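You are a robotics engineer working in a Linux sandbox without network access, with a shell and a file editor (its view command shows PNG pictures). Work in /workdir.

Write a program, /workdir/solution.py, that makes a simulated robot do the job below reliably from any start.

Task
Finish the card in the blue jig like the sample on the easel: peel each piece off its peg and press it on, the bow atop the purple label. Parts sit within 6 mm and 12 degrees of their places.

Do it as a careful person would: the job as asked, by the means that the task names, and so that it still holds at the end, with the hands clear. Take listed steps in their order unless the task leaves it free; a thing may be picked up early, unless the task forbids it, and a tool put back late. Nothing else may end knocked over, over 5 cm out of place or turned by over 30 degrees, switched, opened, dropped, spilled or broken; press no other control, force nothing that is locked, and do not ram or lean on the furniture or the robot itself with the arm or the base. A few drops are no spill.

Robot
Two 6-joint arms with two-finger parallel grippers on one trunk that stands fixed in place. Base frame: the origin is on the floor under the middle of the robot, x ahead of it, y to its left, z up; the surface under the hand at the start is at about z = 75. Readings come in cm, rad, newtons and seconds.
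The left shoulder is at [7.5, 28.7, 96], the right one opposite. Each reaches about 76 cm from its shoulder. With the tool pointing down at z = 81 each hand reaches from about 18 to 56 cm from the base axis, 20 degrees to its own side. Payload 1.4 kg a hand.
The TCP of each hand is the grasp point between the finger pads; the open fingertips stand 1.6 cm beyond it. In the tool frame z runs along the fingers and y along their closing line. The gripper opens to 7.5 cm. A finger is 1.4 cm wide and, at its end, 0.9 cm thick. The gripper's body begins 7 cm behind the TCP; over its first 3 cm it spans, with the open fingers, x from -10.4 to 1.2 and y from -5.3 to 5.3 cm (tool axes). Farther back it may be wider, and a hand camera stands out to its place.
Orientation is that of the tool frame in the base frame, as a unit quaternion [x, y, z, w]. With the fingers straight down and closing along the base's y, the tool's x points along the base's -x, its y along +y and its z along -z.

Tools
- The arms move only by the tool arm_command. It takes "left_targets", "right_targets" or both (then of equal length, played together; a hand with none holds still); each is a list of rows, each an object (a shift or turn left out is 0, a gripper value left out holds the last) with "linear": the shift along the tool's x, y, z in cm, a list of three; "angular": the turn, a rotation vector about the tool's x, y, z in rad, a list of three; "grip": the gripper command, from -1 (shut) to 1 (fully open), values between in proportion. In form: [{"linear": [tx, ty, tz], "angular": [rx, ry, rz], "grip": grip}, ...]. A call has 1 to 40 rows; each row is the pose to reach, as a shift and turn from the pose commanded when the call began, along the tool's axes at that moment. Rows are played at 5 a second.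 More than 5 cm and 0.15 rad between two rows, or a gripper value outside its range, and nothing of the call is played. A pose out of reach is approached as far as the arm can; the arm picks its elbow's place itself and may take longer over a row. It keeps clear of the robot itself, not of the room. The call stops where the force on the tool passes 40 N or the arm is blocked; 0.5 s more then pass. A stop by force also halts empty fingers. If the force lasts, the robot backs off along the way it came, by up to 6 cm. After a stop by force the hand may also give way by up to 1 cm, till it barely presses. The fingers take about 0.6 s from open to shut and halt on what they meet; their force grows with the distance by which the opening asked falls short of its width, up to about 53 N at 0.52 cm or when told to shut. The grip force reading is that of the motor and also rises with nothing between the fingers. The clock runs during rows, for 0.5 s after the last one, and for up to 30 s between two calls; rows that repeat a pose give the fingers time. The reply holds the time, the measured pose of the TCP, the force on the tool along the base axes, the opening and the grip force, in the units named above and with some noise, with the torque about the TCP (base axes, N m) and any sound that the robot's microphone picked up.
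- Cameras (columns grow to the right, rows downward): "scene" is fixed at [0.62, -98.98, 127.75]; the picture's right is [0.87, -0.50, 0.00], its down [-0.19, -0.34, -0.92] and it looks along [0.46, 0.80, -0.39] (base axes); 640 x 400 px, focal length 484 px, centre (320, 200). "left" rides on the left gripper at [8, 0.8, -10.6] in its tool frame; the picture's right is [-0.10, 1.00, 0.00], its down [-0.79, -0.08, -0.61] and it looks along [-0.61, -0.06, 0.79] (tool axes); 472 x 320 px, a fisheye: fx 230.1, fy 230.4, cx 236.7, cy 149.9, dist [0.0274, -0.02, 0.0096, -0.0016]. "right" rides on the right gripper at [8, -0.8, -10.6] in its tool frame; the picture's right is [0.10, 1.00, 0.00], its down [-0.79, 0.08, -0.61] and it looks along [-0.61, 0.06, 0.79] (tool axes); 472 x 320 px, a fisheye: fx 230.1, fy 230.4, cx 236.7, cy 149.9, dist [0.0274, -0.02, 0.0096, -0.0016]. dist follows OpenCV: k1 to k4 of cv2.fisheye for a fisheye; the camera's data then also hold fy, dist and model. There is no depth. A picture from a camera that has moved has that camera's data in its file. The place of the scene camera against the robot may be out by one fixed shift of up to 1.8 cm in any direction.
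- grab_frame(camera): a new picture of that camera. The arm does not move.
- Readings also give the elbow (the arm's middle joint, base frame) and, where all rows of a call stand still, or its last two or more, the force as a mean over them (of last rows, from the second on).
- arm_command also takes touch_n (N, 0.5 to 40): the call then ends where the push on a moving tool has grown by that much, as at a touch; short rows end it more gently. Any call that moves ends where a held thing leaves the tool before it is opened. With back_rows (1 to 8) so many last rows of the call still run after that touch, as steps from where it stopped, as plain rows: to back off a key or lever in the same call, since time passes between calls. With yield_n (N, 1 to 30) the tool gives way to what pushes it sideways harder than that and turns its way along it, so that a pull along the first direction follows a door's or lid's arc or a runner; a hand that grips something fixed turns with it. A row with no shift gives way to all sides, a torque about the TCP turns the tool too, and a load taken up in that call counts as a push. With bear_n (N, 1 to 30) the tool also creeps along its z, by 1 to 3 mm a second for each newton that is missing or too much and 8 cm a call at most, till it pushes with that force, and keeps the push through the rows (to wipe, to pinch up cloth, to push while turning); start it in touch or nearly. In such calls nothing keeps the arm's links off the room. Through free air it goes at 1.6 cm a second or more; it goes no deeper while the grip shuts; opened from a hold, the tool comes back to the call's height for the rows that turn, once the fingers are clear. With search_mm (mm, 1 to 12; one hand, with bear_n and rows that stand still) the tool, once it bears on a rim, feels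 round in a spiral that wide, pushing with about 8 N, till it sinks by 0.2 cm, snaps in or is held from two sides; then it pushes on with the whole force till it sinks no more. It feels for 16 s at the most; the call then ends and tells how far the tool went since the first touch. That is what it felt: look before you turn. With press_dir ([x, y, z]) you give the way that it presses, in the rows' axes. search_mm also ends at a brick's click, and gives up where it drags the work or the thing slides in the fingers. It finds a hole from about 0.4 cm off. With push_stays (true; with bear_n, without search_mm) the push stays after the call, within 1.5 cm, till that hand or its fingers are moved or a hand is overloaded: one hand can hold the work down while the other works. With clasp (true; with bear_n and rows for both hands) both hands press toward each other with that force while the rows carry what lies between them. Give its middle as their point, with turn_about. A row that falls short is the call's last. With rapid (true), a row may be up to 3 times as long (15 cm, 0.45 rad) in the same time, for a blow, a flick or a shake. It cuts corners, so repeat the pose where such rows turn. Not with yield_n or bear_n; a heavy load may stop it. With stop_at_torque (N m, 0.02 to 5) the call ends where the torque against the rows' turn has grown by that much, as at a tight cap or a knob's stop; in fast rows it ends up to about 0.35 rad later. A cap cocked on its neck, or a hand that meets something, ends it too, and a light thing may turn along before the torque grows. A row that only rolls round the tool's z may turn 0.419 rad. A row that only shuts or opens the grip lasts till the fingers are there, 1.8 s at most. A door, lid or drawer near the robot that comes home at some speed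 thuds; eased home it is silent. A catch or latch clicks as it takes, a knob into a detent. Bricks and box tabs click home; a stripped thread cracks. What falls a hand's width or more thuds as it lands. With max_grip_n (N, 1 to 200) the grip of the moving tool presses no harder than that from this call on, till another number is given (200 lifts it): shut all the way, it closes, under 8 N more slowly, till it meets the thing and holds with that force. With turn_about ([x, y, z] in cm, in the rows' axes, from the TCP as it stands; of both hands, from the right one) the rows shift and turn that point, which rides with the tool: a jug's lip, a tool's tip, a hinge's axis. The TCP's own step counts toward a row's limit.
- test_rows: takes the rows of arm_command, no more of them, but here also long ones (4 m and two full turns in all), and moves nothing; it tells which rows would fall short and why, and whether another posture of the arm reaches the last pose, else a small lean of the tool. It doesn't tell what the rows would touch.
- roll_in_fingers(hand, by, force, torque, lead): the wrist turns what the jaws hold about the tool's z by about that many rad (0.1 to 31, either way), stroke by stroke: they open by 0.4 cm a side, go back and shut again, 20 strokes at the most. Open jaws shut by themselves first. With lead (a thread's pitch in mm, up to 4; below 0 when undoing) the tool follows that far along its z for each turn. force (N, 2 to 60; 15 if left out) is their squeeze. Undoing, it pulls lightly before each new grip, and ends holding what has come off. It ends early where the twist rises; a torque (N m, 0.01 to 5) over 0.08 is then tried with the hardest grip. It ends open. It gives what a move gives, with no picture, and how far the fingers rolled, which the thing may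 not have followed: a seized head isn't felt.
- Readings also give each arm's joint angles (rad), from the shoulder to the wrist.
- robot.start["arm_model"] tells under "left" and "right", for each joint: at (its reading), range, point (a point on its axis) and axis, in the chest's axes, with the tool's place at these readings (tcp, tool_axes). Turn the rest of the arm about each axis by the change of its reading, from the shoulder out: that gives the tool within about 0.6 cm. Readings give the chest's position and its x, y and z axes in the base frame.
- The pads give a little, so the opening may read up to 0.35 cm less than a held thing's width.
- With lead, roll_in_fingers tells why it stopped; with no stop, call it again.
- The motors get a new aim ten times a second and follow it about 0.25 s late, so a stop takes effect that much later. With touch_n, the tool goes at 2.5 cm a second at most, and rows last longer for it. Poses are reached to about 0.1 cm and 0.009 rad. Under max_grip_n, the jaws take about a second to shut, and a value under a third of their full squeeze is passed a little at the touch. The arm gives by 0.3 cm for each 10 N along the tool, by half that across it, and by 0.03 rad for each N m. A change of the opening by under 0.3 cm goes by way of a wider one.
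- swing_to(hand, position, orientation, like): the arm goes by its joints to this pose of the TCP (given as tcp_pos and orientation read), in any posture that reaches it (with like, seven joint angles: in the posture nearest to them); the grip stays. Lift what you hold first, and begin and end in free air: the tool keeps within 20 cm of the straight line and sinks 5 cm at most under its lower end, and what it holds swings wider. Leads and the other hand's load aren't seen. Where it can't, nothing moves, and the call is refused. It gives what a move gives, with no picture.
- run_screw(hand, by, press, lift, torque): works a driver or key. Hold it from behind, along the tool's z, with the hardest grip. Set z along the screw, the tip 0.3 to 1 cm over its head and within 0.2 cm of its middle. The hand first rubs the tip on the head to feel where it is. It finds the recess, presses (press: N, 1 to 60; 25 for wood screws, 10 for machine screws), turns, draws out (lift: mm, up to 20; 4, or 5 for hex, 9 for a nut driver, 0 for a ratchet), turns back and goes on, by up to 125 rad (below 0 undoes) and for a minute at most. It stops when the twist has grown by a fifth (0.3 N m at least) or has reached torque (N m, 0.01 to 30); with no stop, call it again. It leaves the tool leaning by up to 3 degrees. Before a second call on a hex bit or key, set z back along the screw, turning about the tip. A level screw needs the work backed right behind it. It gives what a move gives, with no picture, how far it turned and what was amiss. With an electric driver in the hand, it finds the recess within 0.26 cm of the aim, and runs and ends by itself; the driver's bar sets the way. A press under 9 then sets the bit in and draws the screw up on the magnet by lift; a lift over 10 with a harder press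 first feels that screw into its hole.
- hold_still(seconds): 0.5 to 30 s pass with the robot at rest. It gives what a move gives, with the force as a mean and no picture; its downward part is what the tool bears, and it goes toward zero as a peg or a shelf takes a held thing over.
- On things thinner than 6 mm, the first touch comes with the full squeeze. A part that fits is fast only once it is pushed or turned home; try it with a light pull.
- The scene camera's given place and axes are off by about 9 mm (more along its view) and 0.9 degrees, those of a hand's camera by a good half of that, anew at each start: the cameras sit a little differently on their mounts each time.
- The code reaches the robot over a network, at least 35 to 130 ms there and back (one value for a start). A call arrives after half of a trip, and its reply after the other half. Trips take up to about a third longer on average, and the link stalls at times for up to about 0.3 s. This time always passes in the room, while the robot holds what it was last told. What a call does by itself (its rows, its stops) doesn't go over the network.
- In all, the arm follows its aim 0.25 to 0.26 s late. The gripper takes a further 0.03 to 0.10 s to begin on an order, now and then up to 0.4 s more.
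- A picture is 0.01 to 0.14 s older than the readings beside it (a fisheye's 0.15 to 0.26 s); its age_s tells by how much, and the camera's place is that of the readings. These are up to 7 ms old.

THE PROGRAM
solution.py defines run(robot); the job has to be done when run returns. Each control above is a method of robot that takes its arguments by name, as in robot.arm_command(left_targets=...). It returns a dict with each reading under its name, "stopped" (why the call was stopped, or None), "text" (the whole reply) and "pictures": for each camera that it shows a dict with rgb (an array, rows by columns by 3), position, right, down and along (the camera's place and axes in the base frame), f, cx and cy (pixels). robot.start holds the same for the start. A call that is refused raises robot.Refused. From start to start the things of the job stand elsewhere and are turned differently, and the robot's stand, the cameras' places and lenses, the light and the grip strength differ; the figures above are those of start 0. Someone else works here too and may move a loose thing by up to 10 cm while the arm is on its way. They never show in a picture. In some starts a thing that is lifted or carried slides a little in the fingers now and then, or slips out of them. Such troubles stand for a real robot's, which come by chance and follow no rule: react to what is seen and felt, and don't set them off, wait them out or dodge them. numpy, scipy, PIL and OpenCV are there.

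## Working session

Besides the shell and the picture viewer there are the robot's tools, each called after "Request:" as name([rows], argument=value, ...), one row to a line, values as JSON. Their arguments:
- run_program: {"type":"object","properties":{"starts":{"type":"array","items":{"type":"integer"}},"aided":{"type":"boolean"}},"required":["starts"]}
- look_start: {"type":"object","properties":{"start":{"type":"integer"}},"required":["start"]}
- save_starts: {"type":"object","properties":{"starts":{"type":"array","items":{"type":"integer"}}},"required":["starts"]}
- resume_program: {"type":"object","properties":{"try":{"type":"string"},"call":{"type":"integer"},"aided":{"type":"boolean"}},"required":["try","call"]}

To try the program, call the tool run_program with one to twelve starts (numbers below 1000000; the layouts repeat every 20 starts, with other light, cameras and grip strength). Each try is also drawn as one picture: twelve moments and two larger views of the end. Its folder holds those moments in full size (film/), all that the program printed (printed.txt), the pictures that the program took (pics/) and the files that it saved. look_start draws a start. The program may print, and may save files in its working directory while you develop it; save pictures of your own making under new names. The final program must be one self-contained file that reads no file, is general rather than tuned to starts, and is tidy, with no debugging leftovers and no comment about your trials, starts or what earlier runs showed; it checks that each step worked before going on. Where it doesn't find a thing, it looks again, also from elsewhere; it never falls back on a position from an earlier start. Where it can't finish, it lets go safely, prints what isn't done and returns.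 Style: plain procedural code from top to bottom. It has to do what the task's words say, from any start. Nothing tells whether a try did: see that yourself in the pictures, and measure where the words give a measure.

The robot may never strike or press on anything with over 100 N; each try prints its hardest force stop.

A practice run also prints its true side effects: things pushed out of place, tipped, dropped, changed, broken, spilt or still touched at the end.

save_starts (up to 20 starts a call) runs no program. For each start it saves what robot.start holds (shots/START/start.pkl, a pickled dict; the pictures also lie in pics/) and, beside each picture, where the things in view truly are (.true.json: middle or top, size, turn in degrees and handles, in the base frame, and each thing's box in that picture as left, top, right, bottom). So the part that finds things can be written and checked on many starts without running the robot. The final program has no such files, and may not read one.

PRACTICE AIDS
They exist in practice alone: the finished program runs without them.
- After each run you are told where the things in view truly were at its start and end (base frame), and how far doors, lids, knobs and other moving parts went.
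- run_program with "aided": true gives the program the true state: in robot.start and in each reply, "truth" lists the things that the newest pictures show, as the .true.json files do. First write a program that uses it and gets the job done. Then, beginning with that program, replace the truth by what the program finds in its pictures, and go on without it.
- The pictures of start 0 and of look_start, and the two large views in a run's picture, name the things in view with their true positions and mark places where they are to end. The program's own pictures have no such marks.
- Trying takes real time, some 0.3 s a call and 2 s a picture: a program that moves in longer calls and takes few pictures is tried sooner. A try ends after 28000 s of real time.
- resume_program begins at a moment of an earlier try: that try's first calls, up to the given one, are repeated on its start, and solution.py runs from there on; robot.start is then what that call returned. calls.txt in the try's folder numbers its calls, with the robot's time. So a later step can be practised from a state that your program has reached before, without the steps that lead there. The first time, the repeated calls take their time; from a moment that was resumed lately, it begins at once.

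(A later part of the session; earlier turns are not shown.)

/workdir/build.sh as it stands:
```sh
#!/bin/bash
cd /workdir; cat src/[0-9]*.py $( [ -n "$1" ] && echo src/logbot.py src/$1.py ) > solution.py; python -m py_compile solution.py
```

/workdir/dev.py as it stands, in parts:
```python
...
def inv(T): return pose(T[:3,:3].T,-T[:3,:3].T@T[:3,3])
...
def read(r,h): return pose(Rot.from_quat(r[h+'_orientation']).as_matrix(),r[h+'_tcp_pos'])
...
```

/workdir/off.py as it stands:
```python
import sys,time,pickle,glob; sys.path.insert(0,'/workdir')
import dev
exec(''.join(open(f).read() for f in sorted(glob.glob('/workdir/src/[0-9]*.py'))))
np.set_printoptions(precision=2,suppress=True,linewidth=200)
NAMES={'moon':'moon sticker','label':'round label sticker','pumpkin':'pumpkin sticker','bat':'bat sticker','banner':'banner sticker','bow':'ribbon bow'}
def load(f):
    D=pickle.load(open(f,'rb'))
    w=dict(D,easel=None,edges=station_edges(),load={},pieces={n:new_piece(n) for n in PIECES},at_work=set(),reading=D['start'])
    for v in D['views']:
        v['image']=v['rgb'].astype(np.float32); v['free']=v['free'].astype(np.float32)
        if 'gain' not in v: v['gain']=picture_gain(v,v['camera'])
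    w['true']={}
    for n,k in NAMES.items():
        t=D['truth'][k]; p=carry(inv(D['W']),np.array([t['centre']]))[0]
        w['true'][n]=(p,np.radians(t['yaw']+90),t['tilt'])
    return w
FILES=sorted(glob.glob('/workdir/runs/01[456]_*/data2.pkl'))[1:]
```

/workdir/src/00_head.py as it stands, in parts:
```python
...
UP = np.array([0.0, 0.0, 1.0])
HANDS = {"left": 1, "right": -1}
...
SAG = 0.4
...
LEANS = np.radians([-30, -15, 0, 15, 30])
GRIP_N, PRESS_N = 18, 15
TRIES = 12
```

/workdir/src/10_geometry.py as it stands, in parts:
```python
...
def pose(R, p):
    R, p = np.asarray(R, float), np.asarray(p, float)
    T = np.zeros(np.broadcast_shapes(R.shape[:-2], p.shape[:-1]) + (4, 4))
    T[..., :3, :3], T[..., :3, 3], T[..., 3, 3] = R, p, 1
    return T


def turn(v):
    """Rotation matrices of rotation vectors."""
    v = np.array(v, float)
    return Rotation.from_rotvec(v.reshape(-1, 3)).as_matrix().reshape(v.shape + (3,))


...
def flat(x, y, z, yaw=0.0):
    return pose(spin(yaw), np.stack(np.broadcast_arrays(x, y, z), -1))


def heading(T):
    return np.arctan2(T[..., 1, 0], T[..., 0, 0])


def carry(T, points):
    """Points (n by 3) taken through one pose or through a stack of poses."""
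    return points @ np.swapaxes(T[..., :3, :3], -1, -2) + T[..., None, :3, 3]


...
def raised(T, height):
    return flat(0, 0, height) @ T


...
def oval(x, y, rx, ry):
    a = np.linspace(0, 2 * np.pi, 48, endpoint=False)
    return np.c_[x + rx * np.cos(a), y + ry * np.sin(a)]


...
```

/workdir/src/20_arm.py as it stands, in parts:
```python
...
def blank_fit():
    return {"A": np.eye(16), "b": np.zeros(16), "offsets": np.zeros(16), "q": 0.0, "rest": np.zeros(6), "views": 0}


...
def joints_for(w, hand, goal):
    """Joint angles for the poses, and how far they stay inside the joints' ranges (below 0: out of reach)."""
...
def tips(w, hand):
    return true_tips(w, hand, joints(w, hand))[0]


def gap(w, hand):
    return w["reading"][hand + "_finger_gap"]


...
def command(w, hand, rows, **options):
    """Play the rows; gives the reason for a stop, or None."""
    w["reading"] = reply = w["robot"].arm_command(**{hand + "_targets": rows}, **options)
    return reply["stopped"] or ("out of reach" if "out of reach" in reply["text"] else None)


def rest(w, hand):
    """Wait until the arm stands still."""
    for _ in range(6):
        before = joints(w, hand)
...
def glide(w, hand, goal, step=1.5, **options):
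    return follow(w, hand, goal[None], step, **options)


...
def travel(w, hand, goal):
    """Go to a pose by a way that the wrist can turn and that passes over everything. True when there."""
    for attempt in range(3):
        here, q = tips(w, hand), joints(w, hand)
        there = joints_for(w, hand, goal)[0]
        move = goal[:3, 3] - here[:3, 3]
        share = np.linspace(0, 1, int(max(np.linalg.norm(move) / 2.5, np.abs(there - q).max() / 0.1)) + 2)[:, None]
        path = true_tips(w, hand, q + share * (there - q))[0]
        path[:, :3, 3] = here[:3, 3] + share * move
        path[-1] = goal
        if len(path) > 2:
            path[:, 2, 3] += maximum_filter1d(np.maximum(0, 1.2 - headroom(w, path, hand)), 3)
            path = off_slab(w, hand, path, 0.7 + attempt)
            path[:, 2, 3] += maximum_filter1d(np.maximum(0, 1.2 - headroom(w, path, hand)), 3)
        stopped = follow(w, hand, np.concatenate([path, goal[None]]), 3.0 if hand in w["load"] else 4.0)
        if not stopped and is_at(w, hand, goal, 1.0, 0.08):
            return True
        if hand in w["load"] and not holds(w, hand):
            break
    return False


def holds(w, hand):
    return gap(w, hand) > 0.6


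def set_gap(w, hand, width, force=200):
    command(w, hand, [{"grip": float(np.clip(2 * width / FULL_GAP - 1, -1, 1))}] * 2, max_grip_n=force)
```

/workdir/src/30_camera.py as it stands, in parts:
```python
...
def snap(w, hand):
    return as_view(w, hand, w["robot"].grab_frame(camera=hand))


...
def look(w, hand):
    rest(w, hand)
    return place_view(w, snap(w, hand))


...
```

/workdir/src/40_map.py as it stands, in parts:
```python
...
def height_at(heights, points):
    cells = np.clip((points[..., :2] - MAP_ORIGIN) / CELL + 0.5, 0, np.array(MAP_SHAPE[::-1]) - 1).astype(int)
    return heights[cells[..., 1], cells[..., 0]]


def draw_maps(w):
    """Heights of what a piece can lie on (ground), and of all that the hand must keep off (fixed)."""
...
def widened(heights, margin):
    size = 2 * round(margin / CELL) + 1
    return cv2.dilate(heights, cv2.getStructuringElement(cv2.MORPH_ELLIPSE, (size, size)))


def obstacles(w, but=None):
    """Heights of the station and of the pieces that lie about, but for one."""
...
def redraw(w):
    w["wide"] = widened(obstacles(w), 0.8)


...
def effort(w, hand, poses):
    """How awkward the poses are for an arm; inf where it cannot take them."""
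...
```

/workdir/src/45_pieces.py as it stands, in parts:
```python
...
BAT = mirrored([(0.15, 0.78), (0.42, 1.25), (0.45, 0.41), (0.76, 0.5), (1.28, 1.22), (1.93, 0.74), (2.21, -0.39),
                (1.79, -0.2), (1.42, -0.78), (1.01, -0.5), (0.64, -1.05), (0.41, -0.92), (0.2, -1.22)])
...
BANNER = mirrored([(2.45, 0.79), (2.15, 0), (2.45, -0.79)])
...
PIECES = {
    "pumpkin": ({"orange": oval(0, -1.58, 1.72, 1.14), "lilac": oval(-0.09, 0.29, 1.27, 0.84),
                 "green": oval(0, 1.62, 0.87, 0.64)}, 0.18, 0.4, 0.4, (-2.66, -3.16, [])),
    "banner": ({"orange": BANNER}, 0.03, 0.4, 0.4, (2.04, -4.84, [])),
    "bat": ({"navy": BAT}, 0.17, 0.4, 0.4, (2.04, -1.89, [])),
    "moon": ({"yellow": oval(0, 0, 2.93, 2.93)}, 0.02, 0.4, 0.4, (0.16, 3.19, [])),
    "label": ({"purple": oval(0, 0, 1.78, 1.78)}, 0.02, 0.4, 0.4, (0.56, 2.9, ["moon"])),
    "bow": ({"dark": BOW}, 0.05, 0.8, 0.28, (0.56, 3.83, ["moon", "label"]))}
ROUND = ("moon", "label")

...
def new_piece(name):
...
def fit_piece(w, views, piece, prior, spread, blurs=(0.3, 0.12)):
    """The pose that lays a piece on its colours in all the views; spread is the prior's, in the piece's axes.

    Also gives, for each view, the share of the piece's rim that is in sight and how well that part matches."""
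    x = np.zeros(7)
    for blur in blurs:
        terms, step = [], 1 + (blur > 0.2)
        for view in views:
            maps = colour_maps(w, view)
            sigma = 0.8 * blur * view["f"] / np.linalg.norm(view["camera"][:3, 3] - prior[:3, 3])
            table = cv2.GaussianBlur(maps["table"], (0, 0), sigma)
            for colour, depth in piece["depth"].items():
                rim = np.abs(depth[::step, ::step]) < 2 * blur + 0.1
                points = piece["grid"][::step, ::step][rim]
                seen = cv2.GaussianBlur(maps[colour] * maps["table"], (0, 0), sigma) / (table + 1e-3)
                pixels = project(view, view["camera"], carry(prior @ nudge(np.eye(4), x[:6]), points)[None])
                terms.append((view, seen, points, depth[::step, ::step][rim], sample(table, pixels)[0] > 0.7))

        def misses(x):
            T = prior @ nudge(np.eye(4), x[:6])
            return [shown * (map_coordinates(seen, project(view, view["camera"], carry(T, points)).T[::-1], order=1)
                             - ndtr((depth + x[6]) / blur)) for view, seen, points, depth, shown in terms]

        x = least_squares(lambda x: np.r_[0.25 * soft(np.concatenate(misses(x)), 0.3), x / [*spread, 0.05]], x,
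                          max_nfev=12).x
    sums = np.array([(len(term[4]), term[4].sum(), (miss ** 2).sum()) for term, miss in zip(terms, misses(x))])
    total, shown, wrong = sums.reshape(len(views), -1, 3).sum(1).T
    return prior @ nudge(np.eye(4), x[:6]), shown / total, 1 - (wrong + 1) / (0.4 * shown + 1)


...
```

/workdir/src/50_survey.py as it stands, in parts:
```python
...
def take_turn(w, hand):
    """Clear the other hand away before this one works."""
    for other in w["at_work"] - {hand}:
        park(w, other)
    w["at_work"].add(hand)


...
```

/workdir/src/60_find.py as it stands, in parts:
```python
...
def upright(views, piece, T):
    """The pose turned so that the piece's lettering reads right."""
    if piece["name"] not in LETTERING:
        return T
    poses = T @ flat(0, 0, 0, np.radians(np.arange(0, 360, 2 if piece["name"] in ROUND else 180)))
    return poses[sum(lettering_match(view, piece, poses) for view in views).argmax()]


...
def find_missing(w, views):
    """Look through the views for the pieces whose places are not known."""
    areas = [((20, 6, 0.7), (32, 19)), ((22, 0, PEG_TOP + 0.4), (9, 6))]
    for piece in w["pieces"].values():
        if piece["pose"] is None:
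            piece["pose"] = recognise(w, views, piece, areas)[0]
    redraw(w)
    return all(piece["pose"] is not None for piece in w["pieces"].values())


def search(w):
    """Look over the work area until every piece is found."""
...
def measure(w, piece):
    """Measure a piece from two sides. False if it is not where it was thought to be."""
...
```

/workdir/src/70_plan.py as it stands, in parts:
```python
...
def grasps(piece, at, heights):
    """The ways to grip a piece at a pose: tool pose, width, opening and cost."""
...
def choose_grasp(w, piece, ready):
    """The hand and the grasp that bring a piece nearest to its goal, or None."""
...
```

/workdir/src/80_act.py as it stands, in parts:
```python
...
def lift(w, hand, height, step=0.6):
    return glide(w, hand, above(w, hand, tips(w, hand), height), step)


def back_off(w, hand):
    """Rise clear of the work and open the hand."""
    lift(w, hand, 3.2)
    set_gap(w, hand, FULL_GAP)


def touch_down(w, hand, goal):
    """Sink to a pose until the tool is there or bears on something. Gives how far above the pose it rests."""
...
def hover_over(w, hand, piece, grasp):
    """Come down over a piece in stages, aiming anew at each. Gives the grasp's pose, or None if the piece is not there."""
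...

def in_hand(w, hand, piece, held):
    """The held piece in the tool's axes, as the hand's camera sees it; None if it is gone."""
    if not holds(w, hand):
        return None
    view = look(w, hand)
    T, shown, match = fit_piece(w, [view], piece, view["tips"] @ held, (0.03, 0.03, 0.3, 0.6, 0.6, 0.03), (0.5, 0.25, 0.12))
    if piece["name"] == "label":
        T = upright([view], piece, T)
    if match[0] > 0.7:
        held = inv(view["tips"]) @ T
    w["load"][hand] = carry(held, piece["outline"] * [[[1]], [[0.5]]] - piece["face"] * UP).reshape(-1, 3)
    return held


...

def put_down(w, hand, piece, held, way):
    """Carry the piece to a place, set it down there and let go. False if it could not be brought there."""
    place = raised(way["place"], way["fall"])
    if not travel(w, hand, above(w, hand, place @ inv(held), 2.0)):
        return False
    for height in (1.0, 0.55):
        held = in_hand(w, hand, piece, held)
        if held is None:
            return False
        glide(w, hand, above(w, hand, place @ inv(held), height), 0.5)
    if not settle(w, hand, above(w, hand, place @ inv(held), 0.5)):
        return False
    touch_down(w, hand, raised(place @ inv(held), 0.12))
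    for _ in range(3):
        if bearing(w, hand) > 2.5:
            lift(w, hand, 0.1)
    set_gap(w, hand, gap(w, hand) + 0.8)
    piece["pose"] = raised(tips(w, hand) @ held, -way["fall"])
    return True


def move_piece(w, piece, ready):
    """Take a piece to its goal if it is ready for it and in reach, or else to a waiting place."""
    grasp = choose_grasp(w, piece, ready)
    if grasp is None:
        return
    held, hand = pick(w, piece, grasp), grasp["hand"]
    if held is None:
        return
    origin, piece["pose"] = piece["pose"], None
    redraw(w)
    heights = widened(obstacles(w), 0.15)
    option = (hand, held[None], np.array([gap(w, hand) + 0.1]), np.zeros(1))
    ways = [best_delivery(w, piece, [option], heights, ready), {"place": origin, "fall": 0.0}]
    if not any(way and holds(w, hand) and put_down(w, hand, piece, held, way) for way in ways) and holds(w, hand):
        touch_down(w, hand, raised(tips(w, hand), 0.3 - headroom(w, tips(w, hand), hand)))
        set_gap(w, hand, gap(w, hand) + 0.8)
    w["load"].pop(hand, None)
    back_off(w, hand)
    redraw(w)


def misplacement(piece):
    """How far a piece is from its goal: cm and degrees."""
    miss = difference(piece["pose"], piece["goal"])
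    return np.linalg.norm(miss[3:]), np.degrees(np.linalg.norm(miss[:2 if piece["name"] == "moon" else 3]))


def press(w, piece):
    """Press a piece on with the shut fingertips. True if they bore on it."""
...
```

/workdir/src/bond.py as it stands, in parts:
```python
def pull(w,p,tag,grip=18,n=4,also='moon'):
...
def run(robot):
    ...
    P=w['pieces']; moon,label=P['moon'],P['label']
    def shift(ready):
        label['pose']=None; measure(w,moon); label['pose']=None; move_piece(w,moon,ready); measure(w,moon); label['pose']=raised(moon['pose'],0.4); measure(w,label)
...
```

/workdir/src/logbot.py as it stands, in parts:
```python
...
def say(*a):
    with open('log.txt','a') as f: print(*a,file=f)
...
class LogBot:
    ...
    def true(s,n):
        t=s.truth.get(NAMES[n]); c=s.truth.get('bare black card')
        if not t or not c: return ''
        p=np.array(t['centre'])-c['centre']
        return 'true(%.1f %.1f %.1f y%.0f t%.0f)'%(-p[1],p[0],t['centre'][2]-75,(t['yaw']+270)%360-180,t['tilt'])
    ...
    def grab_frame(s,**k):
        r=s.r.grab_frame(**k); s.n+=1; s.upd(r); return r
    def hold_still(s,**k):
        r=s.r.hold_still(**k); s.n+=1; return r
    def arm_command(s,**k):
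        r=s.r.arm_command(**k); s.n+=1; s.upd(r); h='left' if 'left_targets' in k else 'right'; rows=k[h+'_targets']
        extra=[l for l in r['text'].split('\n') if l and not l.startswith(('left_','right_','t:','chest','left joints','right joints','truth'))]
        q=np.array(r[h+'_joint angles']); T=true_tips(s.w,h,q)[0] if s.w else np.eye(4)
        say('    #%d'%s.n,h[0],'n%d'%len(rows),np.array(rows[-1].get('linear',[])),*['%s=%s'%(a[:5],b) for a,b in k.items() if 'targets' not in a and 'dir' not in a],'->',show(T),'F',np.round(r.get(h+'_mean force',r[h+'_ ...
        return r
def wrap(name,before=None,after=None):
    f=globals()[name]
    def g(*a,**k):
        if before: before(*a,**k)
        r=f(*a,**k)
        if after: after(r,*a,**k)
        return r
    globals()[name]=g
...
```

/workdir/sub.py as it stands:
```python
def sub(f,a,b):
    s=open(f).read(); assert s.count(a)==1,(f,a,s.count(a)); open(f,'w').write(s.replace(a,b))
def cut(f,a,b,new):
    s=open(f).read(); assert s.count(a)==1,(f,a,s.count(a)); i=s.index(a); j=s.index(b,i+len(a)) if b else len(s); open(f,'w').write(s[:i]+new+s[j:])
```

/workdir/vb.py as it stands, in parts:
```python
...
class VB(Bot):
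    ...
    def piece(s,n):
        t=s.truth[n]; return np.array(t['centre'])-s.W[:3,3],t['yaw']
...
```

```bash
cd /workdir && cat > /tmp/p.py <<'E'
from sub import *
sub('src/20_arm.py','''    w["reading"] = reply = w["robot"].arm_command(**{hand + "_targets": rows}, **options)
''','''    try:
        w["reading"] = reply = w["robot"].arm_command(**{hand + "_targets": rows}, **options)
    except w["robot"].Refused as refusal:
        return f"refused: {refusal}"
    if "left the tool" in (reply["stopped"] or ""):
        w["load"].pop(hand, None)
''')
sub('src/20_arm.py','''    for attempt in range(3):
        here, q''','''    loaded = holds(w, hand)
    for attempt in range(3):
        here, q''')
sub('src/20_arm.py','3.0 if hand in w["load"] else 4.0','3.0 if loaded else 4.0')
sub('src/20_arm.py','if hand in w["load"] and not holds(w, hand):','if loaded and not holds(w, hand):')
sub('src/20_arm.py','return gap(w, hand) > 0.6','return hand in w["load"] and gap(w, hand) > 0.6')
sub('src/45_pieces.py','''    x = np.zeros(7)
''','''    x, spread = np.zeros(7), np.array(spread) * [1, 1, 0.01 if piece["name"] in ROUND else 1, 1, 1, 1]
''')
cut('src/80_act.py','def in_hand(','\n\ndef put_down','''def load_points(piece, held):
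    return carry(held, piece["outline"] * [[[1]], [[0.5]]] - piece["face"] * UP).reshape(-1, 3)


def in_hand(w, hand, piece, held):
    """The held piece in the tool's axes, as the hand's camera sees it; None if it is gone."""
    view = look(w, hand)
    if not holds(w, hand):
        return None
    T, shown, match = fit_piece(w, [view], piece, view["tips"] @ held, (0.03, 0.03, 0.3, 0.6, 0.6, 0.03), (0.5, 0.25, 0.12))
    if piece["name"] == "label":
        T = upright([view], piece, T)
    if match[0] > 0.7:
        held = inv(view["tips"]) @ T
    w["load"][hand] = load_points(piece, held)
    return held


def pick(w, piece, grasp):
    """Grip a piece and lift it. Gives its pose in the tool's axes, or None."""
    hand = grasp["hand"]
    take_turn(w, hand)
    goal = hover_over(w, hand, piece, grasp)
    if goal is not None and touch_down(w, hand, goal) < 0.2:
        set_gap(w, hand, 0, GRIP_N)
        if 0.4 * grasp["width"] < gap(w, hand) < grasp["width"] + 0.5:
            held = inv(tips(w, hand)) @ piece["pose"]
            w["load"][hand] = load_points(piece, held)
            lift(w, hand, 2.2, 0.4)
            held = in_hand(w, hand, piece, held)
            if held is not None:
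                return held
        set_gap(w, hand, grasp["opening"])
    piece["failed"].append((hand, grasp["pose"]))
    back_off(w, hand)
    return None
''')
sub('src/80_act.py','''    lift(w, hand, 3.2)
''','''    w["load"].pop(hand, None)
    lift(w, hand, 3.2)
''')
sub('src/80_act.py','''    w["load"].pop(hand, None)
    back_off(w, hand)
    redraw(w)''','''    if piece["pose"] is None:
        T = tips(w, hand) @ held
        piece["pose"] = flat(T[0, 3], T[1, 3], height_at(heights, T[:3, 3]) + piece["face"], heading(T))
    back_off(w, hand)
    redraw(w)''')
cut('src/bond.py',"    def shift(",None,'''    def bring(p,ready):
        for i in range(4):
            if p['pose'] is None: search(w)
            if not measure(w,p): continue
            d=misplacement(p)[0]
            if (d<0.4 and misplacement(p)[1]<8 if ready else d>9): return
            if p is moon: label['pose']=None
            move_piece(w,p,ready)
    def shift(ready):
        bring(moon,ready); label['pose']=raised(moon['pose'],0.4); measure(w,label)
    keep=label['pose']; bring(moon,True); label['pose']=keep
    for PRESS_N in (8,15,30,30):
        bring(label,True)
        press(w,label); shift(False); say('CARD',w['robot'].truth['bare black card']['centre'])
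        pull(w,label,'%dN'%PRESS_N,12,4)
        if w.get('up'): break
        shift(True)
wrap('in_hand',None,lambda r,w,*a:say('CARD',w['robot'].truth['bare black card']['centre']))
''')
E
PYTHONPATH=. python /tmp/p.py; ./build.sh bond
```

```text
(no output)
```

Request:
run_program(starts=[2], aided=true)

```text
start 2: the program ran to its end; ended at 931 s after 532 calls; force stops 6, the hardest at 48 N; side effects: moon card base was pushed out of place; picture: runs/027_start2/film.png
truly, at the start (base frame, cm): moon sticker middle [44.8, 19.1, 76.0], turned -88.0 degrees; round label sticker middle [27.9, -3.0, 75.7], turned -57.0 degrees; pumpkin sticker middle [37.4, -1.1, 75.8], turned 16.0 degrees; bat sticker middle [30.5, 16.1, 75.7], turned -144.0 degrees; banner sticker middle [28.0, -9.6, 75.2], turned -170.0 degrees; ribbon bow middle [29.7, 10.5, 76.0], turned 22.0 degrees; bare black card middle [36.5, 26.0, 75.7], turned -90.0 degrees; glue stick cap middle [55.0, 24.5, 82.8], turned 90.0 degrees; sample easel middle [42.4, 41.5, 82.5], turned -91.0 degrees; glue stick middle [55.0, 24.5, 79.0], turned 90.0 degrees; punch lever middle [62.8, 6.5, 80.4], turned to -0.0 degrees (shut 0.0, open 17.0); circle punch middle [63.0, 6.5, 77.3], turned 90.0 degrees; purple card strip middle [67.0, 15.5, 75.0], turned 93.0 degrees
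truly, at the end (base frame, cm): moon sticker middle [37.4, 15.7, 75.8], turned 37.0 degrees; round label sticker middle [37.0, 15.0, 76.3], turned -113.0 degrees; pumpkin sticker middle [37.4, -1.1, 75.8], turned 16.0 degrees; bat sticker middle [30.5, 16.1, 75.7], turned -144.0 degrees; banner sticker middle [28.0, -9.6, 75.2], turned -170.0 degrees; ribbon bow middle [29.7, 10.4, 76.0], turned 22.0 degrees; bare black card middle [33.3, 5.7, 77.4], turned -65.0 degrees; glue stick cap middle [55.0, 24.5, 82.8], turned 90.0 degrees; glue stick middle [55.0, 24.5, 79.0], turned 90.0 degrees; circle punch middle [63.0, 6.5, 77.3], turned 90.0 degrees; punch lever middle [62.8, 6.5, 80.4], turned to -0.0 degrees (shut 0.0, open 17.0); sample easel middle [37.8, 43.9, 82.5], turned -108.0 degrees; purple card strip middle [67.0, 15.5, 75.0], turned 93.0 degrees; tablet power key middle [63.0, -8.7, 75.8], slid to -0.0 (shut 0.0, open 0.2); button dish middle [75.5, 4.0, 76.2], turned 90.0 degrees; burnisher middle [73.0, -7.1, 75.2], turned 90.0 degrees
truly, parts that move: punch lever turns from 0 (shut) to 17 (open) degrees: -0 at the start, -0 to -0 on the way, -0 at the end; press crank turns from 0 (shut) to 1440 (open) degrees: 0 at the start, 0 to 0 on the way, 0 at the end; steel roller turns from -10 (shut) to 1100 (open) degrees: 0 at the start, 0 to 0 on the way, 0 at the end; tablet power key slides from 0 (shut) to 2 (open) mm: -0 at the start, -0 to -0 on the way, -0 at the end
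```

```bash
cd /workdir && d=$(ls -d runs/* | tail -1); grep '^[A-Z]\|bear_' $d/log.txt | uniq | cut -c1-190; grep -i 'sound\|click\|heard' $d/log.txt | head
```

```text
STATION (36.50 26.14 74.59 y-90 t0) [460, 347, 424, 447, 533, 389]
EASEL (-15.25 6.00 0.00 y-2 t0) true(-15.5 5.9 7.5 y-1 t0)
SEARCH ['pumpkin', 'banner', 'bat', 'moon', 'label', 'bow']
MEASURE moon try 0 True (6.89 8.29 1.16 y-0 t2) true(6.9 8.3 1.0 y2 t0) miss 8.44 2 #34
GRASP moon ready True left cost 0.4 final 1 fall 0.04 w 5.9/7.2 lean 0 (6.89 8.28 0.73 y-165 t1)
CARD [36.5, 26.0, 75.7]
PICK moon ok #49
CARD [36.5, 26.0, 75.7]
PUT moon ok (0.13 3.32 1.24 y80 t0) #58
MEASURE moon try 0 True (0.18 3.18 1.20 y-0 t0) true(0.2 3.2 1.0 y83 t0) miss 0.02 0 #66
MEASURE label try 0 True (28.99 -8.62 0.80 y33 t16) true(29.0 -8.6 0.7 y33 t15) miss 30.69 37 #72
GRASP label ready True left cost 1.3 final 1 fall 0.14 w 3.6/4.9 lean 0 (29.00 -8.51 0.44 y-115 t5)
CARD [36.5, 26.0, 75.7]
PICK label ok #85
CARD [36.5, 26.0, 75.7]
PUT label ok (0.54 2.85 1.65 y-0 t0) #96
MEASURE label try 0 True (0.46 2.85 1.60 y-0 t0) true(0.5 2.9 1.4 y0 t0) miss 0.11 0 #104
    #112 l n20 [] bear_=8 -> (0.48 2.85 1.45 y-90 t0) F [ 1  0 10] gap 0.0 0.1  
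PRESS label True #114
MEASURE moon try 0 True (0.20 3.15 1.18 y-0 t0) true(0.2 3.1 1.0 y83 t0) miss 0.06 0 #120
GRASP moon ready False left cost 4.5 final 0 fall 0.00 w 5.9/7.2 lean 0 (0.20 3.15 0.81 y-165 t0)
CARD [36.5, 26.0, 77.7]
PICK moon ok #135
CARD [33.8, 5.6, 77.7]
CARD [33.8, 5.6, 77.6]
PUT moon FAILED None #143
CARD [33.5, 5.7, 77.4]
PUT moon ok (0.18 2.91 1.19 y0 t1) #154
MEASURE moon try 0 True (0.14 3.18 1.20 y-0 t0) true(-20.1 6.2 0.8 y83 t0) miss 0.02 0 #162
GRASP moon ready False left cost 4.0 final 0 fall 0.00 w 5.9/7.2 lean 0 (0.14 3.18 0.80 y-90 t0)
CARD [33.5, 5.7, 77.4]
PICK moon ok #175
CARD [33.5, 5.7, 77.5]
CARD [33.5, 5.7, 77.6]
PUT moon FAILED None #183
PUT moon FAILED None #184
MEASURE moon try 0 True (0.26 3.02 1.20 y0 t0) true(-20.2 6.2 0.8 y79 t0) miss 0.20 0 #192
GRASP moon ready False left cost 4.0 final 0 fall 0.00 w 5.9/7.2 lean 0 (0.26 3.02 0.80 y-90 t0)
CARD [33.4, 5.6, 77.4]
PICK moon ok #205
CARD [33.4, 5.6, 77.6]
PUT moon FAILED None #213
CARD [33.4, 5.6, 77.4]
PUT moon ok (0.27 2.82 1.24 y-0 t0) #222
MEASURE moon try 0 True (0.15 2.82 1.20 y0 t0) true(-20.2 6.0 0.8 y79 t0) miss 0.37 0 #230
GRASP moon ready False left cost 4.0 final 0 fall 0.00 w 5.9/7.2 lean 0 (0.15 2.82 0.80 y-90 t0)
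CARD [33.4, 5.6, 77.4]
PICK moon ok #243
PUT moon FAILED None #244
MEASURE label try 0 True (13.41 0.31 2.27 y-31 t17) true(-7.0 3.4 2.2 y-30 t23) miss 13.12 34 #255
CARD [33.4, 5.6, 77.4]
GRASP label ready True left cost 0.4 final 1 fall 0.00 w 3.6/4.9 lean 0 (13.51 0.38 1.69 y-164 t5)
PULL 8N label 12 0.0 31.9
TRUE true(-10.1 2.0 1.2 y-3 t10) true(-10.3 2.4 0.7 y80 t10) [33.7, 5.7, 77.4] [1.7, -1.7, -1.6] 0.0 (13.80 0.43 1.95 y-164 t5)
TRUE true(-10.1 2.0 1.2 y-3 t10) true(-10.3 2.4 0.7 y80 t10) [33.7, 5.7, 77.4] [-0.1, -1.0, -2.6] 0.0 (13.80 0.44 2.39 y-164 t5)
MEASURE label try 0 True (10.07 -0.78 1.45 y-2 t5) true(-10.1 2.0 1.2 y-3 t10) miss 10.20 6 #284
MEASURE moon try 0 False (9.92 -0.38 0.86 y0 t11) true(-10.3 2.4 0.7 y80 t10)  #290
MEASURE moon try 0 True (9.99 -0.38 0.86 y0 t10) true(-10.3 2.4 0.7 y80 t10) miss 10.46 10 #296
GRASP moon ready True left cost 0.8 final 1 fall 0.13 w 5.9/7.2 lean 0 (10.05 -0.39 0.42 y-150 t6)
CARD [33.7, 5.7, 77.4]
PICK moon ok #309
CARD [33.7, 5.7, 77.4]
PUT moon ok (0.20 3.07 1.30 y60 t0) #318
MEASURE moon try 0 True (-0.01 3.02 1.20 y0 t0) true(-20.2 5.9 0.8 y149 t0) miss 0.24 0 #326
MEASURE label try 0 True (0.49 3.20 1.29 y66 t1) true(-19.8 6.0 1.2 y66 t0) miss 0.44 66 #332
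MEASURE label try 0 True (0.50 3.20 1.36 y66 t0) true(-19.8 6.0 1.2 y66 t0) miss 0.39 66 #338
GRASP label ready True left cost 0.9 final 1 fall 0.00 w 3.6/4.9 lean 0 (0.50 3.20 1.03 y-84 t0)
CARD [33.7, 5.7, 77.4]
PICK label ok #352
CARD [33.7, 5.7, 77.4]
PUT label ok (0.60 2.91 1.61 y0 t0) #362
MEASURE label try 0 True (0.72 2.92 1.43 y2 t0) true(-19.5 5.7 1.2 y0 t0) miss 0.24 2 #370
    #378 l n20 [] bear_=15 -> (0.62 2.94 1.37 y-90 t0) F [ 0  0 17] gap 0.01 0.0  ['stops so far: 3, the hardest at 48 N']
PRESS label True #380
MEASURE moon try 0 True (0.04 3.05 0.98 y0 t1) true(-20.2 5.9 0.8 y149 t0) miss 0.28 1 #386
GRASP moon ready False None
MEASURE moon try 0 True (0.02 3.06 1.20 y-0 t0) true(-20.2 5.9 0.8 y149 t0) miss 0.19 0 #392
GRASP moon ready False left cost 4.0 final 0 fall 0.00 w 5.9/7.2 lean 0 (0.02 3.06 0.80 y-90 t0)
CARD [33.7, 5.7, 77.4]
PICK moon ok #405
CARD [33.7, 5.8, 77.7]
CARD [33.6, 5.8, 77.6]
PUT moon FAILED None #413
CARD [33.5, 5.8, 77.4]
PUT moon ok (0.02 2.85 1.22 y-0 t0) #423
MEASURE moon try 0 True (-0.02 2.89 1.20 y0 t0) true(-20.1 5.9 0.8 y146 t0) miss 0.35 0 #431
GRASP moon ready False left cost 4.0 final 0 fall 0.00 w 5.9/7.2 lean 0 (-0.02 2.89 0.80 y-90 t0)
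CARD [33.5, 5.8, 77.4]
PICK moon ok #445
CARD [33.5, 5.8, 77.6]
PUT moon FAILED None #453
CARD [33.4, 5.7, 77.4]
PUT moon ok (-0.00 2.81 1.29 y-0 t0) #463
MEASURE moon try 0 True (-0.07 2.91 1.20 y0 t0) true(-20.3 6.1 0.8 y146 t0) miss 0.36 0 #471
GRASP moon ready False left cost 4.0 final 0 fall 0.00 w 5.9/7.2 lean 0 (-0.07 2.91 0.80 y-90 t0)
CARD [33.4, 5.7, 77.4]
PICK moon ok #485
CARD [33.4, 5.7, 77.6]
PUT moon FAILED None #493
PUT moon FAILED None #494
MEASURE label try 0 True (11.02 0.50 1.39 y-20 t8) true(-9.2 3.7 1.3 y-19 t7) miss 10.74 21 #502
CARD [33.3, 5.7, 77.4]
GRASP label ready True left cost 0.3 final 1 fall 0.00 w 3.6/4.9 lean 0 (11.08 0.48 0.85 y-110 t8)
PULL 15N label 12 3.97 11.4
TRUE true(-9.1 3.5 1.5 y-22 t13) true(-10.0 4.1 0.8 y127 t13) [33.3, 5.7, 77.4] [-2.6, 0.0, 1.2] 3.52 (11.20 0.40 1.21 y-110 t8)
TRUE true(-9.1 3.5 1.8 y-22 t13) true(-10.0 4.1 0.8 y126 t11) [33.3, 5.7, 77.4] [1.8, -1.7, -2.0] 3.5 (11.27 0.41 1.60 y-110 t8)
MEASURE label try 0 True (10.98 0.45 1.42 y-22 t11) true(-9.3 3.7 1.3 y-23 t11) miss 10.71 24 #532
```

```bash
cd /workdir && cat > lay.py <<'E'
exec(open('/workdir/off.py').read())
import json
def layout(s):
    st=pickle.load(open(f'/workdir/shots/{s}/start.pkl','rb'))
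    T={}
    for f in glob.glob(f'/workdir/shots/{s}/pics/*.true.json'):
        for t in json.load(open(f))['things']: T[t['name']]=t
    c=T['bare black card']['centre']; W=flat(c[0],c[1],75,-np.pi/2)
    w=dict(start=st,reading=st,station=raised(W,-SAG),fit={h:blank_fit() for h in HANDS},load={},pieces={n:new_piece(n) for n in PIECES},at_work=set(),truth=T,W=W)
    def P(k): 
        t=T[k]; p=carry(inv(W),np.array([t['centre']]))[0]; return p,np.radians(t['yaw']+90),np.radians(t['tilt'])
    p,y,_=P('sample easel'); w['easel']=flat(p[0]-0.1,p[1],0,y)
    w['true']={n:P(k) for n,k in NAMES.items() if k in T}
    draw_maps(w); return w
E
cat > /tmp/a.py <<'E'
exec(open('/workdir/lay.py').read())
for s in range(20):
    w=layout(s); out=[]
    for order in (['pumpkin','banner','bat','moon','label','bow'],['bat','banner','pumpkin']):
        for p in w['pieces'].values(): p['pose']=None
        for n in order:
            p=w['pieces'][n]; redraw(w); H=widened(obstacles(w,p),0.15); g=grasps(p,p['goal'],H)
            c=np.array([g['cost']+effort(w,h,g['pose']) for h in HANDS]) if len(g['cost']) else np.array([np.inf])
            out.append('%s %4.1f(%3d)'%(n[:3],c.min(),(c<5).sum())); p['pose']=p['goal']
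        out.append('|')
    print('%2d'%s,w['W'][:2,3],*out)
E
python /tmp/a.py
```

```text
Traceback (most recent call last):
  File "/tmp/a.py", line 8, in <module>
    c=np.array([g['cost']+effort(w,h,g['pose']) for h in HANDS]) if len(g['cost']) else np.array([np.inf])
                          ~~~~~~^^^^^^^^^^^^^^^
  File "<string>", line 631, in effort
  File "<string>", line 198, in joints_for
KeyError: 'arm_model'
```

```bash
cd /workdir && python -c "
import pickle
st=pickle.load(open('shots/3/start.pkl','rb')); print(st.keys())
import glob
for f in glob.glob('runs/020*/easel.pkl')[:2]:
    D=pickle.load(open(f,'rb')); print(D['start']['arm_model']['left'], D['start']['chest position'])
" | cut -c1-900
sed -i "s|^    T={}|    st.update(arm_model=MODEL); T={}|; s|^import json|import json\nMODEL=pickle.load(open('/workdir/runs/020_start0/easel.pkl','rb'))['start']['arm_model']|" lay.py; python /tmp/a.py
```

```text
dict_keys(['stopped', 'text', 't', 'left_tcp_pos', 'left_orientation', 'left_contact_force', 'left_ft_torque', 'left_finger_gap', 'left_gripper_force', 'left_joint angles', 'left_elbow', 'right_tcp_pos', 'right_orientation', 'right_contact_force', 'right_ft_torque', 'right_finger_gap', 'right_gripper_force', 'right_joint angles', 'right_elbow', 'chest position', 'chest axes', 'pictures'])
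{'at': [0.77353, 0.31433, 0.0, 1.3844, 1.44042, 1.57307, 0.77144], 'range': [[-2.58309, 3.01942], [-1.53589, 2.05949], [0.0, 0.0], [0.03491, 3.05433], [-1.53589, 1.53589], [0.03491, 3.10669], [-2.05949, 2.05949]], 'point': [[6.0, 30.0, -4.09], [7.43, 28.6, 0.0], [7.43, 28.6, 0.0], [13.27, 22.9, 25.11], [31.2, 5.38, 27.93], [34.04, 2.61, 20.54], [31.23, 5.37, 17.0]], 'axis': [[0.0, 0.0, -1.0], [0.6987, 0.7154, 0.0], [0.0, 0.0, 0.0], [0.6987, 0.7154, 0.0], [0.6987, 0.7154, 0.0], [0.7154, -0.6987, 0.0023], [-0.0032, 0.0, 1.0]], 'slides': [False, False, False, False, False, False, False], 'tcp': [26.87, 5.38, 3.88], 'tool_axes': [[-1.0, 0.0021, -0.0032], [0.0021, 1.0, 0.0], [0.0032, 0.0, -1.0]]} [-0.08, 0.03, 96.0]
{'at': [0.77056, 0.29863, 0.0, 1.53188, 1.30917, 1.56731, 0.76725], 'range': [[-2.58309, 3.01942], [-1.53589, 2.05949], [0.0, 0.0], [0.03491, 3.05433], [-1.53589, 1.53589], [0.03491, 3.10669], [-2.05949, 2.05949]], 'point': [[6.0, 30.0, -4.09], [7.43, 28.61, 0.0], [7.43, 28.61, 0.0], [13.01, 23.2, 25.23], [31.1, 5.63, 24.74], [33.95, 2.87, 17.35], [31.11, 5.61, 13.81]], 'axis': [[0.0, 0.0, -1.0], [0.6966, 0.7175, 0.0], [0.0, 0.0, 0.0], [0.6966, 0.7175, 0.0], [0.6966, 0.7175, 0.0], [0.7175, -0.6966, 0.002], [0.0009, 0.0039, 1.0]], 'slides': [False, False, False, False, False, False, False], 'tcp': [26.7, 5.57, 0.71], 'tool_axes': [[-1.0, 0.0033, 0.0009], [0.0033, 1.0, -0.0039], [-0.0009, -0.0039, -1.0]]} [-0.04, -0.04, 96.01]
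 0 [26.5 16. ] pum  1.6( 33) ban  inf(  0) bat  4.3(  3) moo  0.0(114) lab  0.0(181) bow  0.1( 71) | bat  0.1( 54) ban  0.1( 25) pum  1.6( 14) |
 1 [31.5 16. ] pum  0.1( 39) ban  0.1(116) bat  4.2(  4) moo  0.0( 89) lab  0.0(143) bow  0.1( 45) | bat  0.1( 76) ban  0.1( 26) pum  0.1( 26) |
 2 [36.5 26. ] pum  0.2( 56) ban  0.2(134) bat  3.9(  4) moo  0.0( 51) lab  0.0( 92) bow  0.1( 44) | bat  0.1( 68) ban  0.0( 22) pum  0.2( 45) |
 3 [31.5 16. ] pum  0.1( 42) ban  0.1(115) bat  4.2(  4) moo  0.0(100) lab  0.0(160) bow  0.1( 49) | bat  0.1( 79) ban  0.1( 26) pum  0.1( 22) |
 4 [31.5 16. ] pum  0.1( 44) ban  0.1(122) bat  4.2(  4) moo  0.0(102) lab  0.0(162) bow  0.1( 49) | bat  0.1( 80) ban  0.1( 26) pum  0.1( 24) |
 5 [41.5  6. ] pum  0.1( 87) ban  0.1(151) bat  4.0(  4) moo  0.1(105) lab  0.1(164) bow  0.1( 64) | bat  0.1( 93) ban  0.1( 49) pum  0.1( 45) |
 6 [31.5  6. ] pum  0.6( 55) ban  0.1(136) bat  4.2(  7) moo  0.0(159) lab  0.0(222) bow  0.1( 83) | bat  0.1( 98) ban  0.1( 32) pum  1.2( 21) |
 7 [31.5 21. ] pum  0.6( 25) ban  0.1( 81) bat  4.3(  4) moo  0.0( 53) lab  0.0( 83) bow  0.1( 33) | bat  0.1( 49) ban  0.1( 17) pum  0.6( 18) |
 8 [46.5 21. ] pum  0.5( 48) ban  0.2(122) bat  3.9(  2) moo  0.0( 62) lab  0.0( 98) bow  0.2( 48) | bat  0.1( 65) ban  0.0( 24) pum  1.3( 23) |
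 9 [31.5 11. ] pum  0.1( 70) ban  0.1(148) bat  4.2(  6) moo  0.0(144) lab  0.0(210) bow  0.1( 75) | bat  0.1(102) ban  0.1( 31) pum  0.1( 45) |
10 [31.5 16. ] pum  0.1( 53) ban  0.1(123) bat  4.2(  4) moo  0.0( 89) lab  0.0(150) bow  0.1( 49) | bat  0.1( 84) ban  0.1( 26) pum  0.1( 37) |
11 [46.5 16. ] pum  0.2( 71) ban  0.2(139) bat  3.9(  2) moo  0.1( 67) lab  0.1(112) bow  0.2( 53) | bat  0.1( 70) ban  0.1( 27) pum  0.2( 46) |
12 [41.5 16. ] pum  0.2( 65) ban  0.1(146) bat  4.0(  3) moo  0.0( 63) lab  0.0(101) bow  0.1( 42) | bat  0.1( 71) ban  0.1( 33) pum  0.2( 42) |
13 [36.5 11. ] pum  0.1( 76) ban  0.1(161) bat  4.0(  6) moo  0.0(104) lab  0.0(166) bow  0.1( 63) | bat  0.1(105) ban  0.1( 49) pum  0.1( 45) |
14 [31.5 11. ] pum  0.1( 62) ban  0.1(148) bat  4.2(  6) moo  0.0(120) lab  0.0(181) bow  0.1( 60) | bat  0.1( 94) ban  0.1( 32) pum  0.1( 42) |
15 [46.5 16. ] pum  0.2( 61) ban  0.2(126) bat  3.9(  2) moo  0.1( 53) lab  0.1( 82) bow  0.2( 38) | bat  0.1( 59) ban  0.1( 27) pum  0.2( 38) |
16 [46.5 16. ] pum  0.5( 42) ban  0.2(114) bat  3.9(  2) moo  0.1( 69) lab  0.1(102) bow  0.2( 44) | bat  0.1( 59) ban  0.1( 27) pum  1.3( 17) |
17 [26.5 11. ] pum  1.7( 12) ban  inf(  0) bat  4.3(  5) moo  0.0( 92) lab  0.0(120) bow  0.2( 51) | bat  0.1( 53) ban  0.1( 31) pum  1.7(  9) |
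18 [36.5 16. ] pum  0.2( 45) ban  0.1(117) bat  4.0(  2) moo  0.0( 67) lab  0.0(108) bow  0.1( 41) | bat  0.1( 74) ban  0.1( 33) pum  0.2( 26) |
19 [26.5 11. ] pum  0.6( 47) ban  inf(  0) bat  4.3(  5) moo  0.0(115) lab  0.0(186) bow  0.1( 72) | bat  0.1( 69) ban  0.1( 31) pum  0.6( 21) |
```

```bash
cd /workdir && cat > /tmp/p.py <<'E'
from sub import *
cut('src/45_pieces.py','    "pumpkin": ({"orange"','    "moon": ({','''    "bat": ({"navy": BAT}, 0.17, 0.4, 0.4, (2.04, -1.89, [])),
    "banner": ({"orange": BANNER}, 0.03, 0.4, 0.4, (2.04, -4.84, [])),
    "pumpkin": ({"orange": oval(0, -1.58, 1.72, 1.14), "lilac": oval(-0.09, 0.29, 1.27, 0.84),
                 "green": oval(0, 1.62, 0.87, 0.64)}, 0.18, 0.4, 0.4, (-2.66, -3.16, [])),
''')
sub('src/00_head.py','PRESS_N = 18, 15','PRESS_N = 18, 13')
E
PYTHONPATH=. python /tmp/p.py; cat > src/tilt.py <<'E'
def allt(w,tag): 
    t=w['robot'].truth; c=t['bare black card']
    say(tag,'card',c['centre'],c['tilt'],*['%s d%.1f t%d'%(n,np.linalg.norm(np.array(t[NAMES[n]]['centre'])-c['centre']),t[NAMES[n]]['tilt']) for n in PIECES])
_fin=finish_card
def finish_card(w):
    _fin(w); moon=w['pieces']['moon']
    for attempt in range(4):
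        g=choose_grasp(w,moon,True); hand=g['hand']; take_turn(w,hand); goal=hover_over(w,hand,moon,g)
        allt(w,'BEFORE')
        touch_down(w,hand,raised(goal,0.2)); set_gap(w,hand,6.3); set_gap(w,hand,0,2); w['robot'].hold_still(seconds=2); set_gap(w,hand,0,18)
        lift(w,hand,1.5,0.2); snap(w,hand); allt(w,'LIFTED')
        if w['robot'].truth['bare black card']['centre'][2]>76.3: break
        touch_down(w,hand,raised(goal,0.3)); set_gap(w,hand,6.8); back_off(w,hand); measure(w,w['pieces']['bow']); press(w,w['pieces']['bow']); measure(w,moon)
    else: return
    lift(w,hand,18,0.8); T=tips(w,hand); best=None
    for a in np.radians(np.arange(0,360,20)):
        for x in (6,12,18):
            for y in (-4,2,8,14):
                G=pose(turn(np.radians(80)*np.array([np.cos(a),np.sin(a),0]))@T[:3,:3],[x,y,24]); r=joints_for(w,hand,G)[1]
                if best is None or r>best[0]: best=(r,G,a)
    say('TILT',best[0]); G=best[1]; a=best[2]
    glide(w,hand,pose(T[:3,:3],G[:3,3]),1.0)
    for d in (30,45,60,70,80):
        glide(w,hand,pose(turn(np.radians(d)*np.array([np.cos(a),np.sin(a),0]))@T[:3,:3],G[:3,3])); w['robot'].hold_still(seconds=2); snap(w,hand); w['robot'].grab_frame(camera='scene'); allt(w,'TILT%d'%d)
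    w['at_work']=set()
E
./build.sh tilt
```

```text
(no output)
```

Request:
run_program(starts=[3,12], aided=true)

```text
start 3: the program ran to its end; ended at 864 s after 483 calls; force stops 0; side effects: moon card base was pushed out of place; moon card moon is still touched; moon card base was dropped, not set down; picture: runs/028_start3/film.png
truly, at the start (base frame, cm): moon sticker middle [40.6, -5.9, 75.6], turned -56.0 degrees; round label sticker middle [24.4, 11.3, 76.0], turned 75.0 degrees; pumpkin sticker middle [24.1, -17.7, 75.6], turned -131.0 degrees; bat sticker middle [37.4, 8.5, 75.9], turned 73.0 degrees; banner sticker middle [30.9, -3.8, 75.8], turned 137.0 degrees; ribbon bow middle [28.6, 5.3, 76.0], turned -42.0 degrees; bare black card middle [31.5, 16.0, 75.7], turned -90.0 degrees; glue stick cap middle [50.0, 14.5, 82.8], turned 90.0 degrees; glue stick middle [50.0, 14.5, 79.0], turned 90.0 degrees; sample easel middle [30.8, 34.3, 82.5], turned -71.0 degrees; punch lever middle [57.8, -3.5, 80.4], turned to -0.0 degrees (shut 0.0, open 17.0); circle punch middle [58.0, -3.5, 77.3], turned 90.0 degrees; purple card strip middle [62.0, 5.5, 75.0], turned 93.0 degrees; tablet middle [61.5, -32.4, 75.8], turned 90.0 degrees
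truly, at the end (base frame, cm): moon sticker middle [39.0, -2.3, 99.2], turned -3.0 degrees; round label sticker middle [38.6, -2.0, 99.7], turned -135.0 degrees; pumpkin sticker middle [38.5, -4.3, 77.5], turned -91.0 degrees; bat sticker middle [39.9, -9.3, 77.2], turned -90.0 degrees; banner sticker middle [36.6, -9.4, 77.9], turned -89.0 degrees; ribbon bow middle [39.4, -1.3, 99.9], turned -131.0 degrees; bare black card middle [41.5, -7.2, 76.5], turned -90.0 degrees; glue stick cap middle [50.0, 14.5, 82.8], turned 90.0 degrees; punch lever middle [57.8, -3.5, 80.4], turned to -0.0 degrees (shut 0.0, open 17.0); glue stick middle [50.0, 14.5, 79.0], turned 90.0 degrees; circle punch middle [58.0, -3.5, 77.3], turned 90.0 degrees; purple card strip middle [62.0, 5.5, 75.0], turned 93.0 degrees; tablet power key middle [58.0, -18.7, 75.8], slid to -0.0 (shut 0.0, open 0.2); tablet middle [61.5, -32.4, 75.8], turned 90.0 degrees; button dish middle [70.5, -6.0, 76.2], turned 90.0 degrees; craft button middle [71.5, 2.5, 75.1], turned 90.0 degrees
truly, parts that move: punch lever turns from 0 (shut) to 17 (open) degrees: -0 at the start, -0 to -0 on the way, -0 at the end; press crank turns from 0 (shut) to 1440 (open) degrees: 0 at the start, 0 to 0 on the way, 0 at the end; steel roller turns from -10 (shut) to 1100 (open) degrees: 0 at the start, 0 to 0 on the way, 0 at the end; tablet power key slides from 0 (shut) to 2 (open) mm: -0 at the start, -0 to -0 on the way, -0 at the end
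All six pieces are pressed on in their places.

start 12: the program ran to its end; ended at 1004 s after 539 calls; force stops 0; side effects: moon card base was pushed out of place; moon card moon is still touched; moon card base was dropped, not set down; picture: runs/028_start12/film.png
truly, at the start (base frame, cm): moon sticker middle [33.1, 2.1, 75.7], turned 14.0 degrees; round label sticker middle [52.7, 2.6, 75.2], turned 123.0 degrees; pumpkin sticker middle [41.4, -19.8, 75.2], turned -177.0 degrees; bat sticker middle [52.7, -4.3, 75.2], turned 135.0 degrees; banner sticker middle [38.6, 8.6, 75.8], turned 19.0 degrees; ribbon bow middle [40.2, -4.1, 76.0], turned -90.0 degrees; bare black card middle [41.5, 16.0, 75.7], turned -90.0 degrees; glue stick cap middle [60.0, 14.5, 82.8], turned 90.0 degrees; sample easel middle [51.1, 32.8, 82.5], turned -124.0 degrees; glue stick middle [60.0, 14.5, 79.0], turned 90.0 degrees; punch lever middle [67.8, -3.5, 80.4], turned to -0.0 degrees (shut 0.0, open 17.0); circle punch middle [68.0, -3.5, 77.3], turned 90.0 degrees
truly, at the end (base frame, cm): moon sticker middle [49.4, -2.2, 99.3], turned -152.0 degrees; round label sticker middle [48.8, -2.0, 99.7], turned -151.0 degrees; pumpkin sticker middle [48.8, 14.6, 76.3], turned -87.0 degrees; bat sticker middle [50.3, 10.1, 76.2], turned -87.0 degrees; banner sticker middle [47.8, 9.9, 76.4], turned -79.0 degrees; ribbon bow middle [49.2, -1.2, 99.8], turned -150.0 degrees; glue stick cap middle [60.6, 14.5, 82.8], turned 89.0 degrees; punch lever middle [67.8, -3.5, 80.4], turned to -0.0 degrees (shut 0.0, open 17.0); bare black card middle [52.1, 12.2, 75.7], turned -86.0 degrees; glue stick middle [60.6, 14.5, 79.0], turned 89.0 degrees; circle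 punch middle [68.0, -3.5, 77.3], turned 90.0 degrees; purple card strip middle [72.0, 5.5, 75.0], turned 93.0 degrees; tablet power key middle [68.0, -18.7, 75.8], slid to -0.0 (shut 0.0, open 0.2); sample easel middle [51.6, 32.4, 82.5], turned -120.0 degrees; button dish middle [80.5, -6.0, 76.2], turned 90.0 degrees; craft button middle [81.5, 2.5, 75.1], turned 90.0 degrees
truly, parts that move: punch lever turns from 0 (shut) to 17 (open) degrees: -0 at the start, -0 to -0 on the way, -0 at the end; press crank turns from 0 (shut) to 1440 (open) degrees: 0 at the start, 0 to 0 on the way, 0 at the end; steel roller turns from -10 (shut) to 1100 (open) degrees: 0 at the start, 0 to 0 on the way, 0 at the end; tablet power key slides from 0 (shut) to 2 (open) mm: -0 at the start, -0 to -0 on the way, -0 at the end
All six pieces are pressed on in their places.
```

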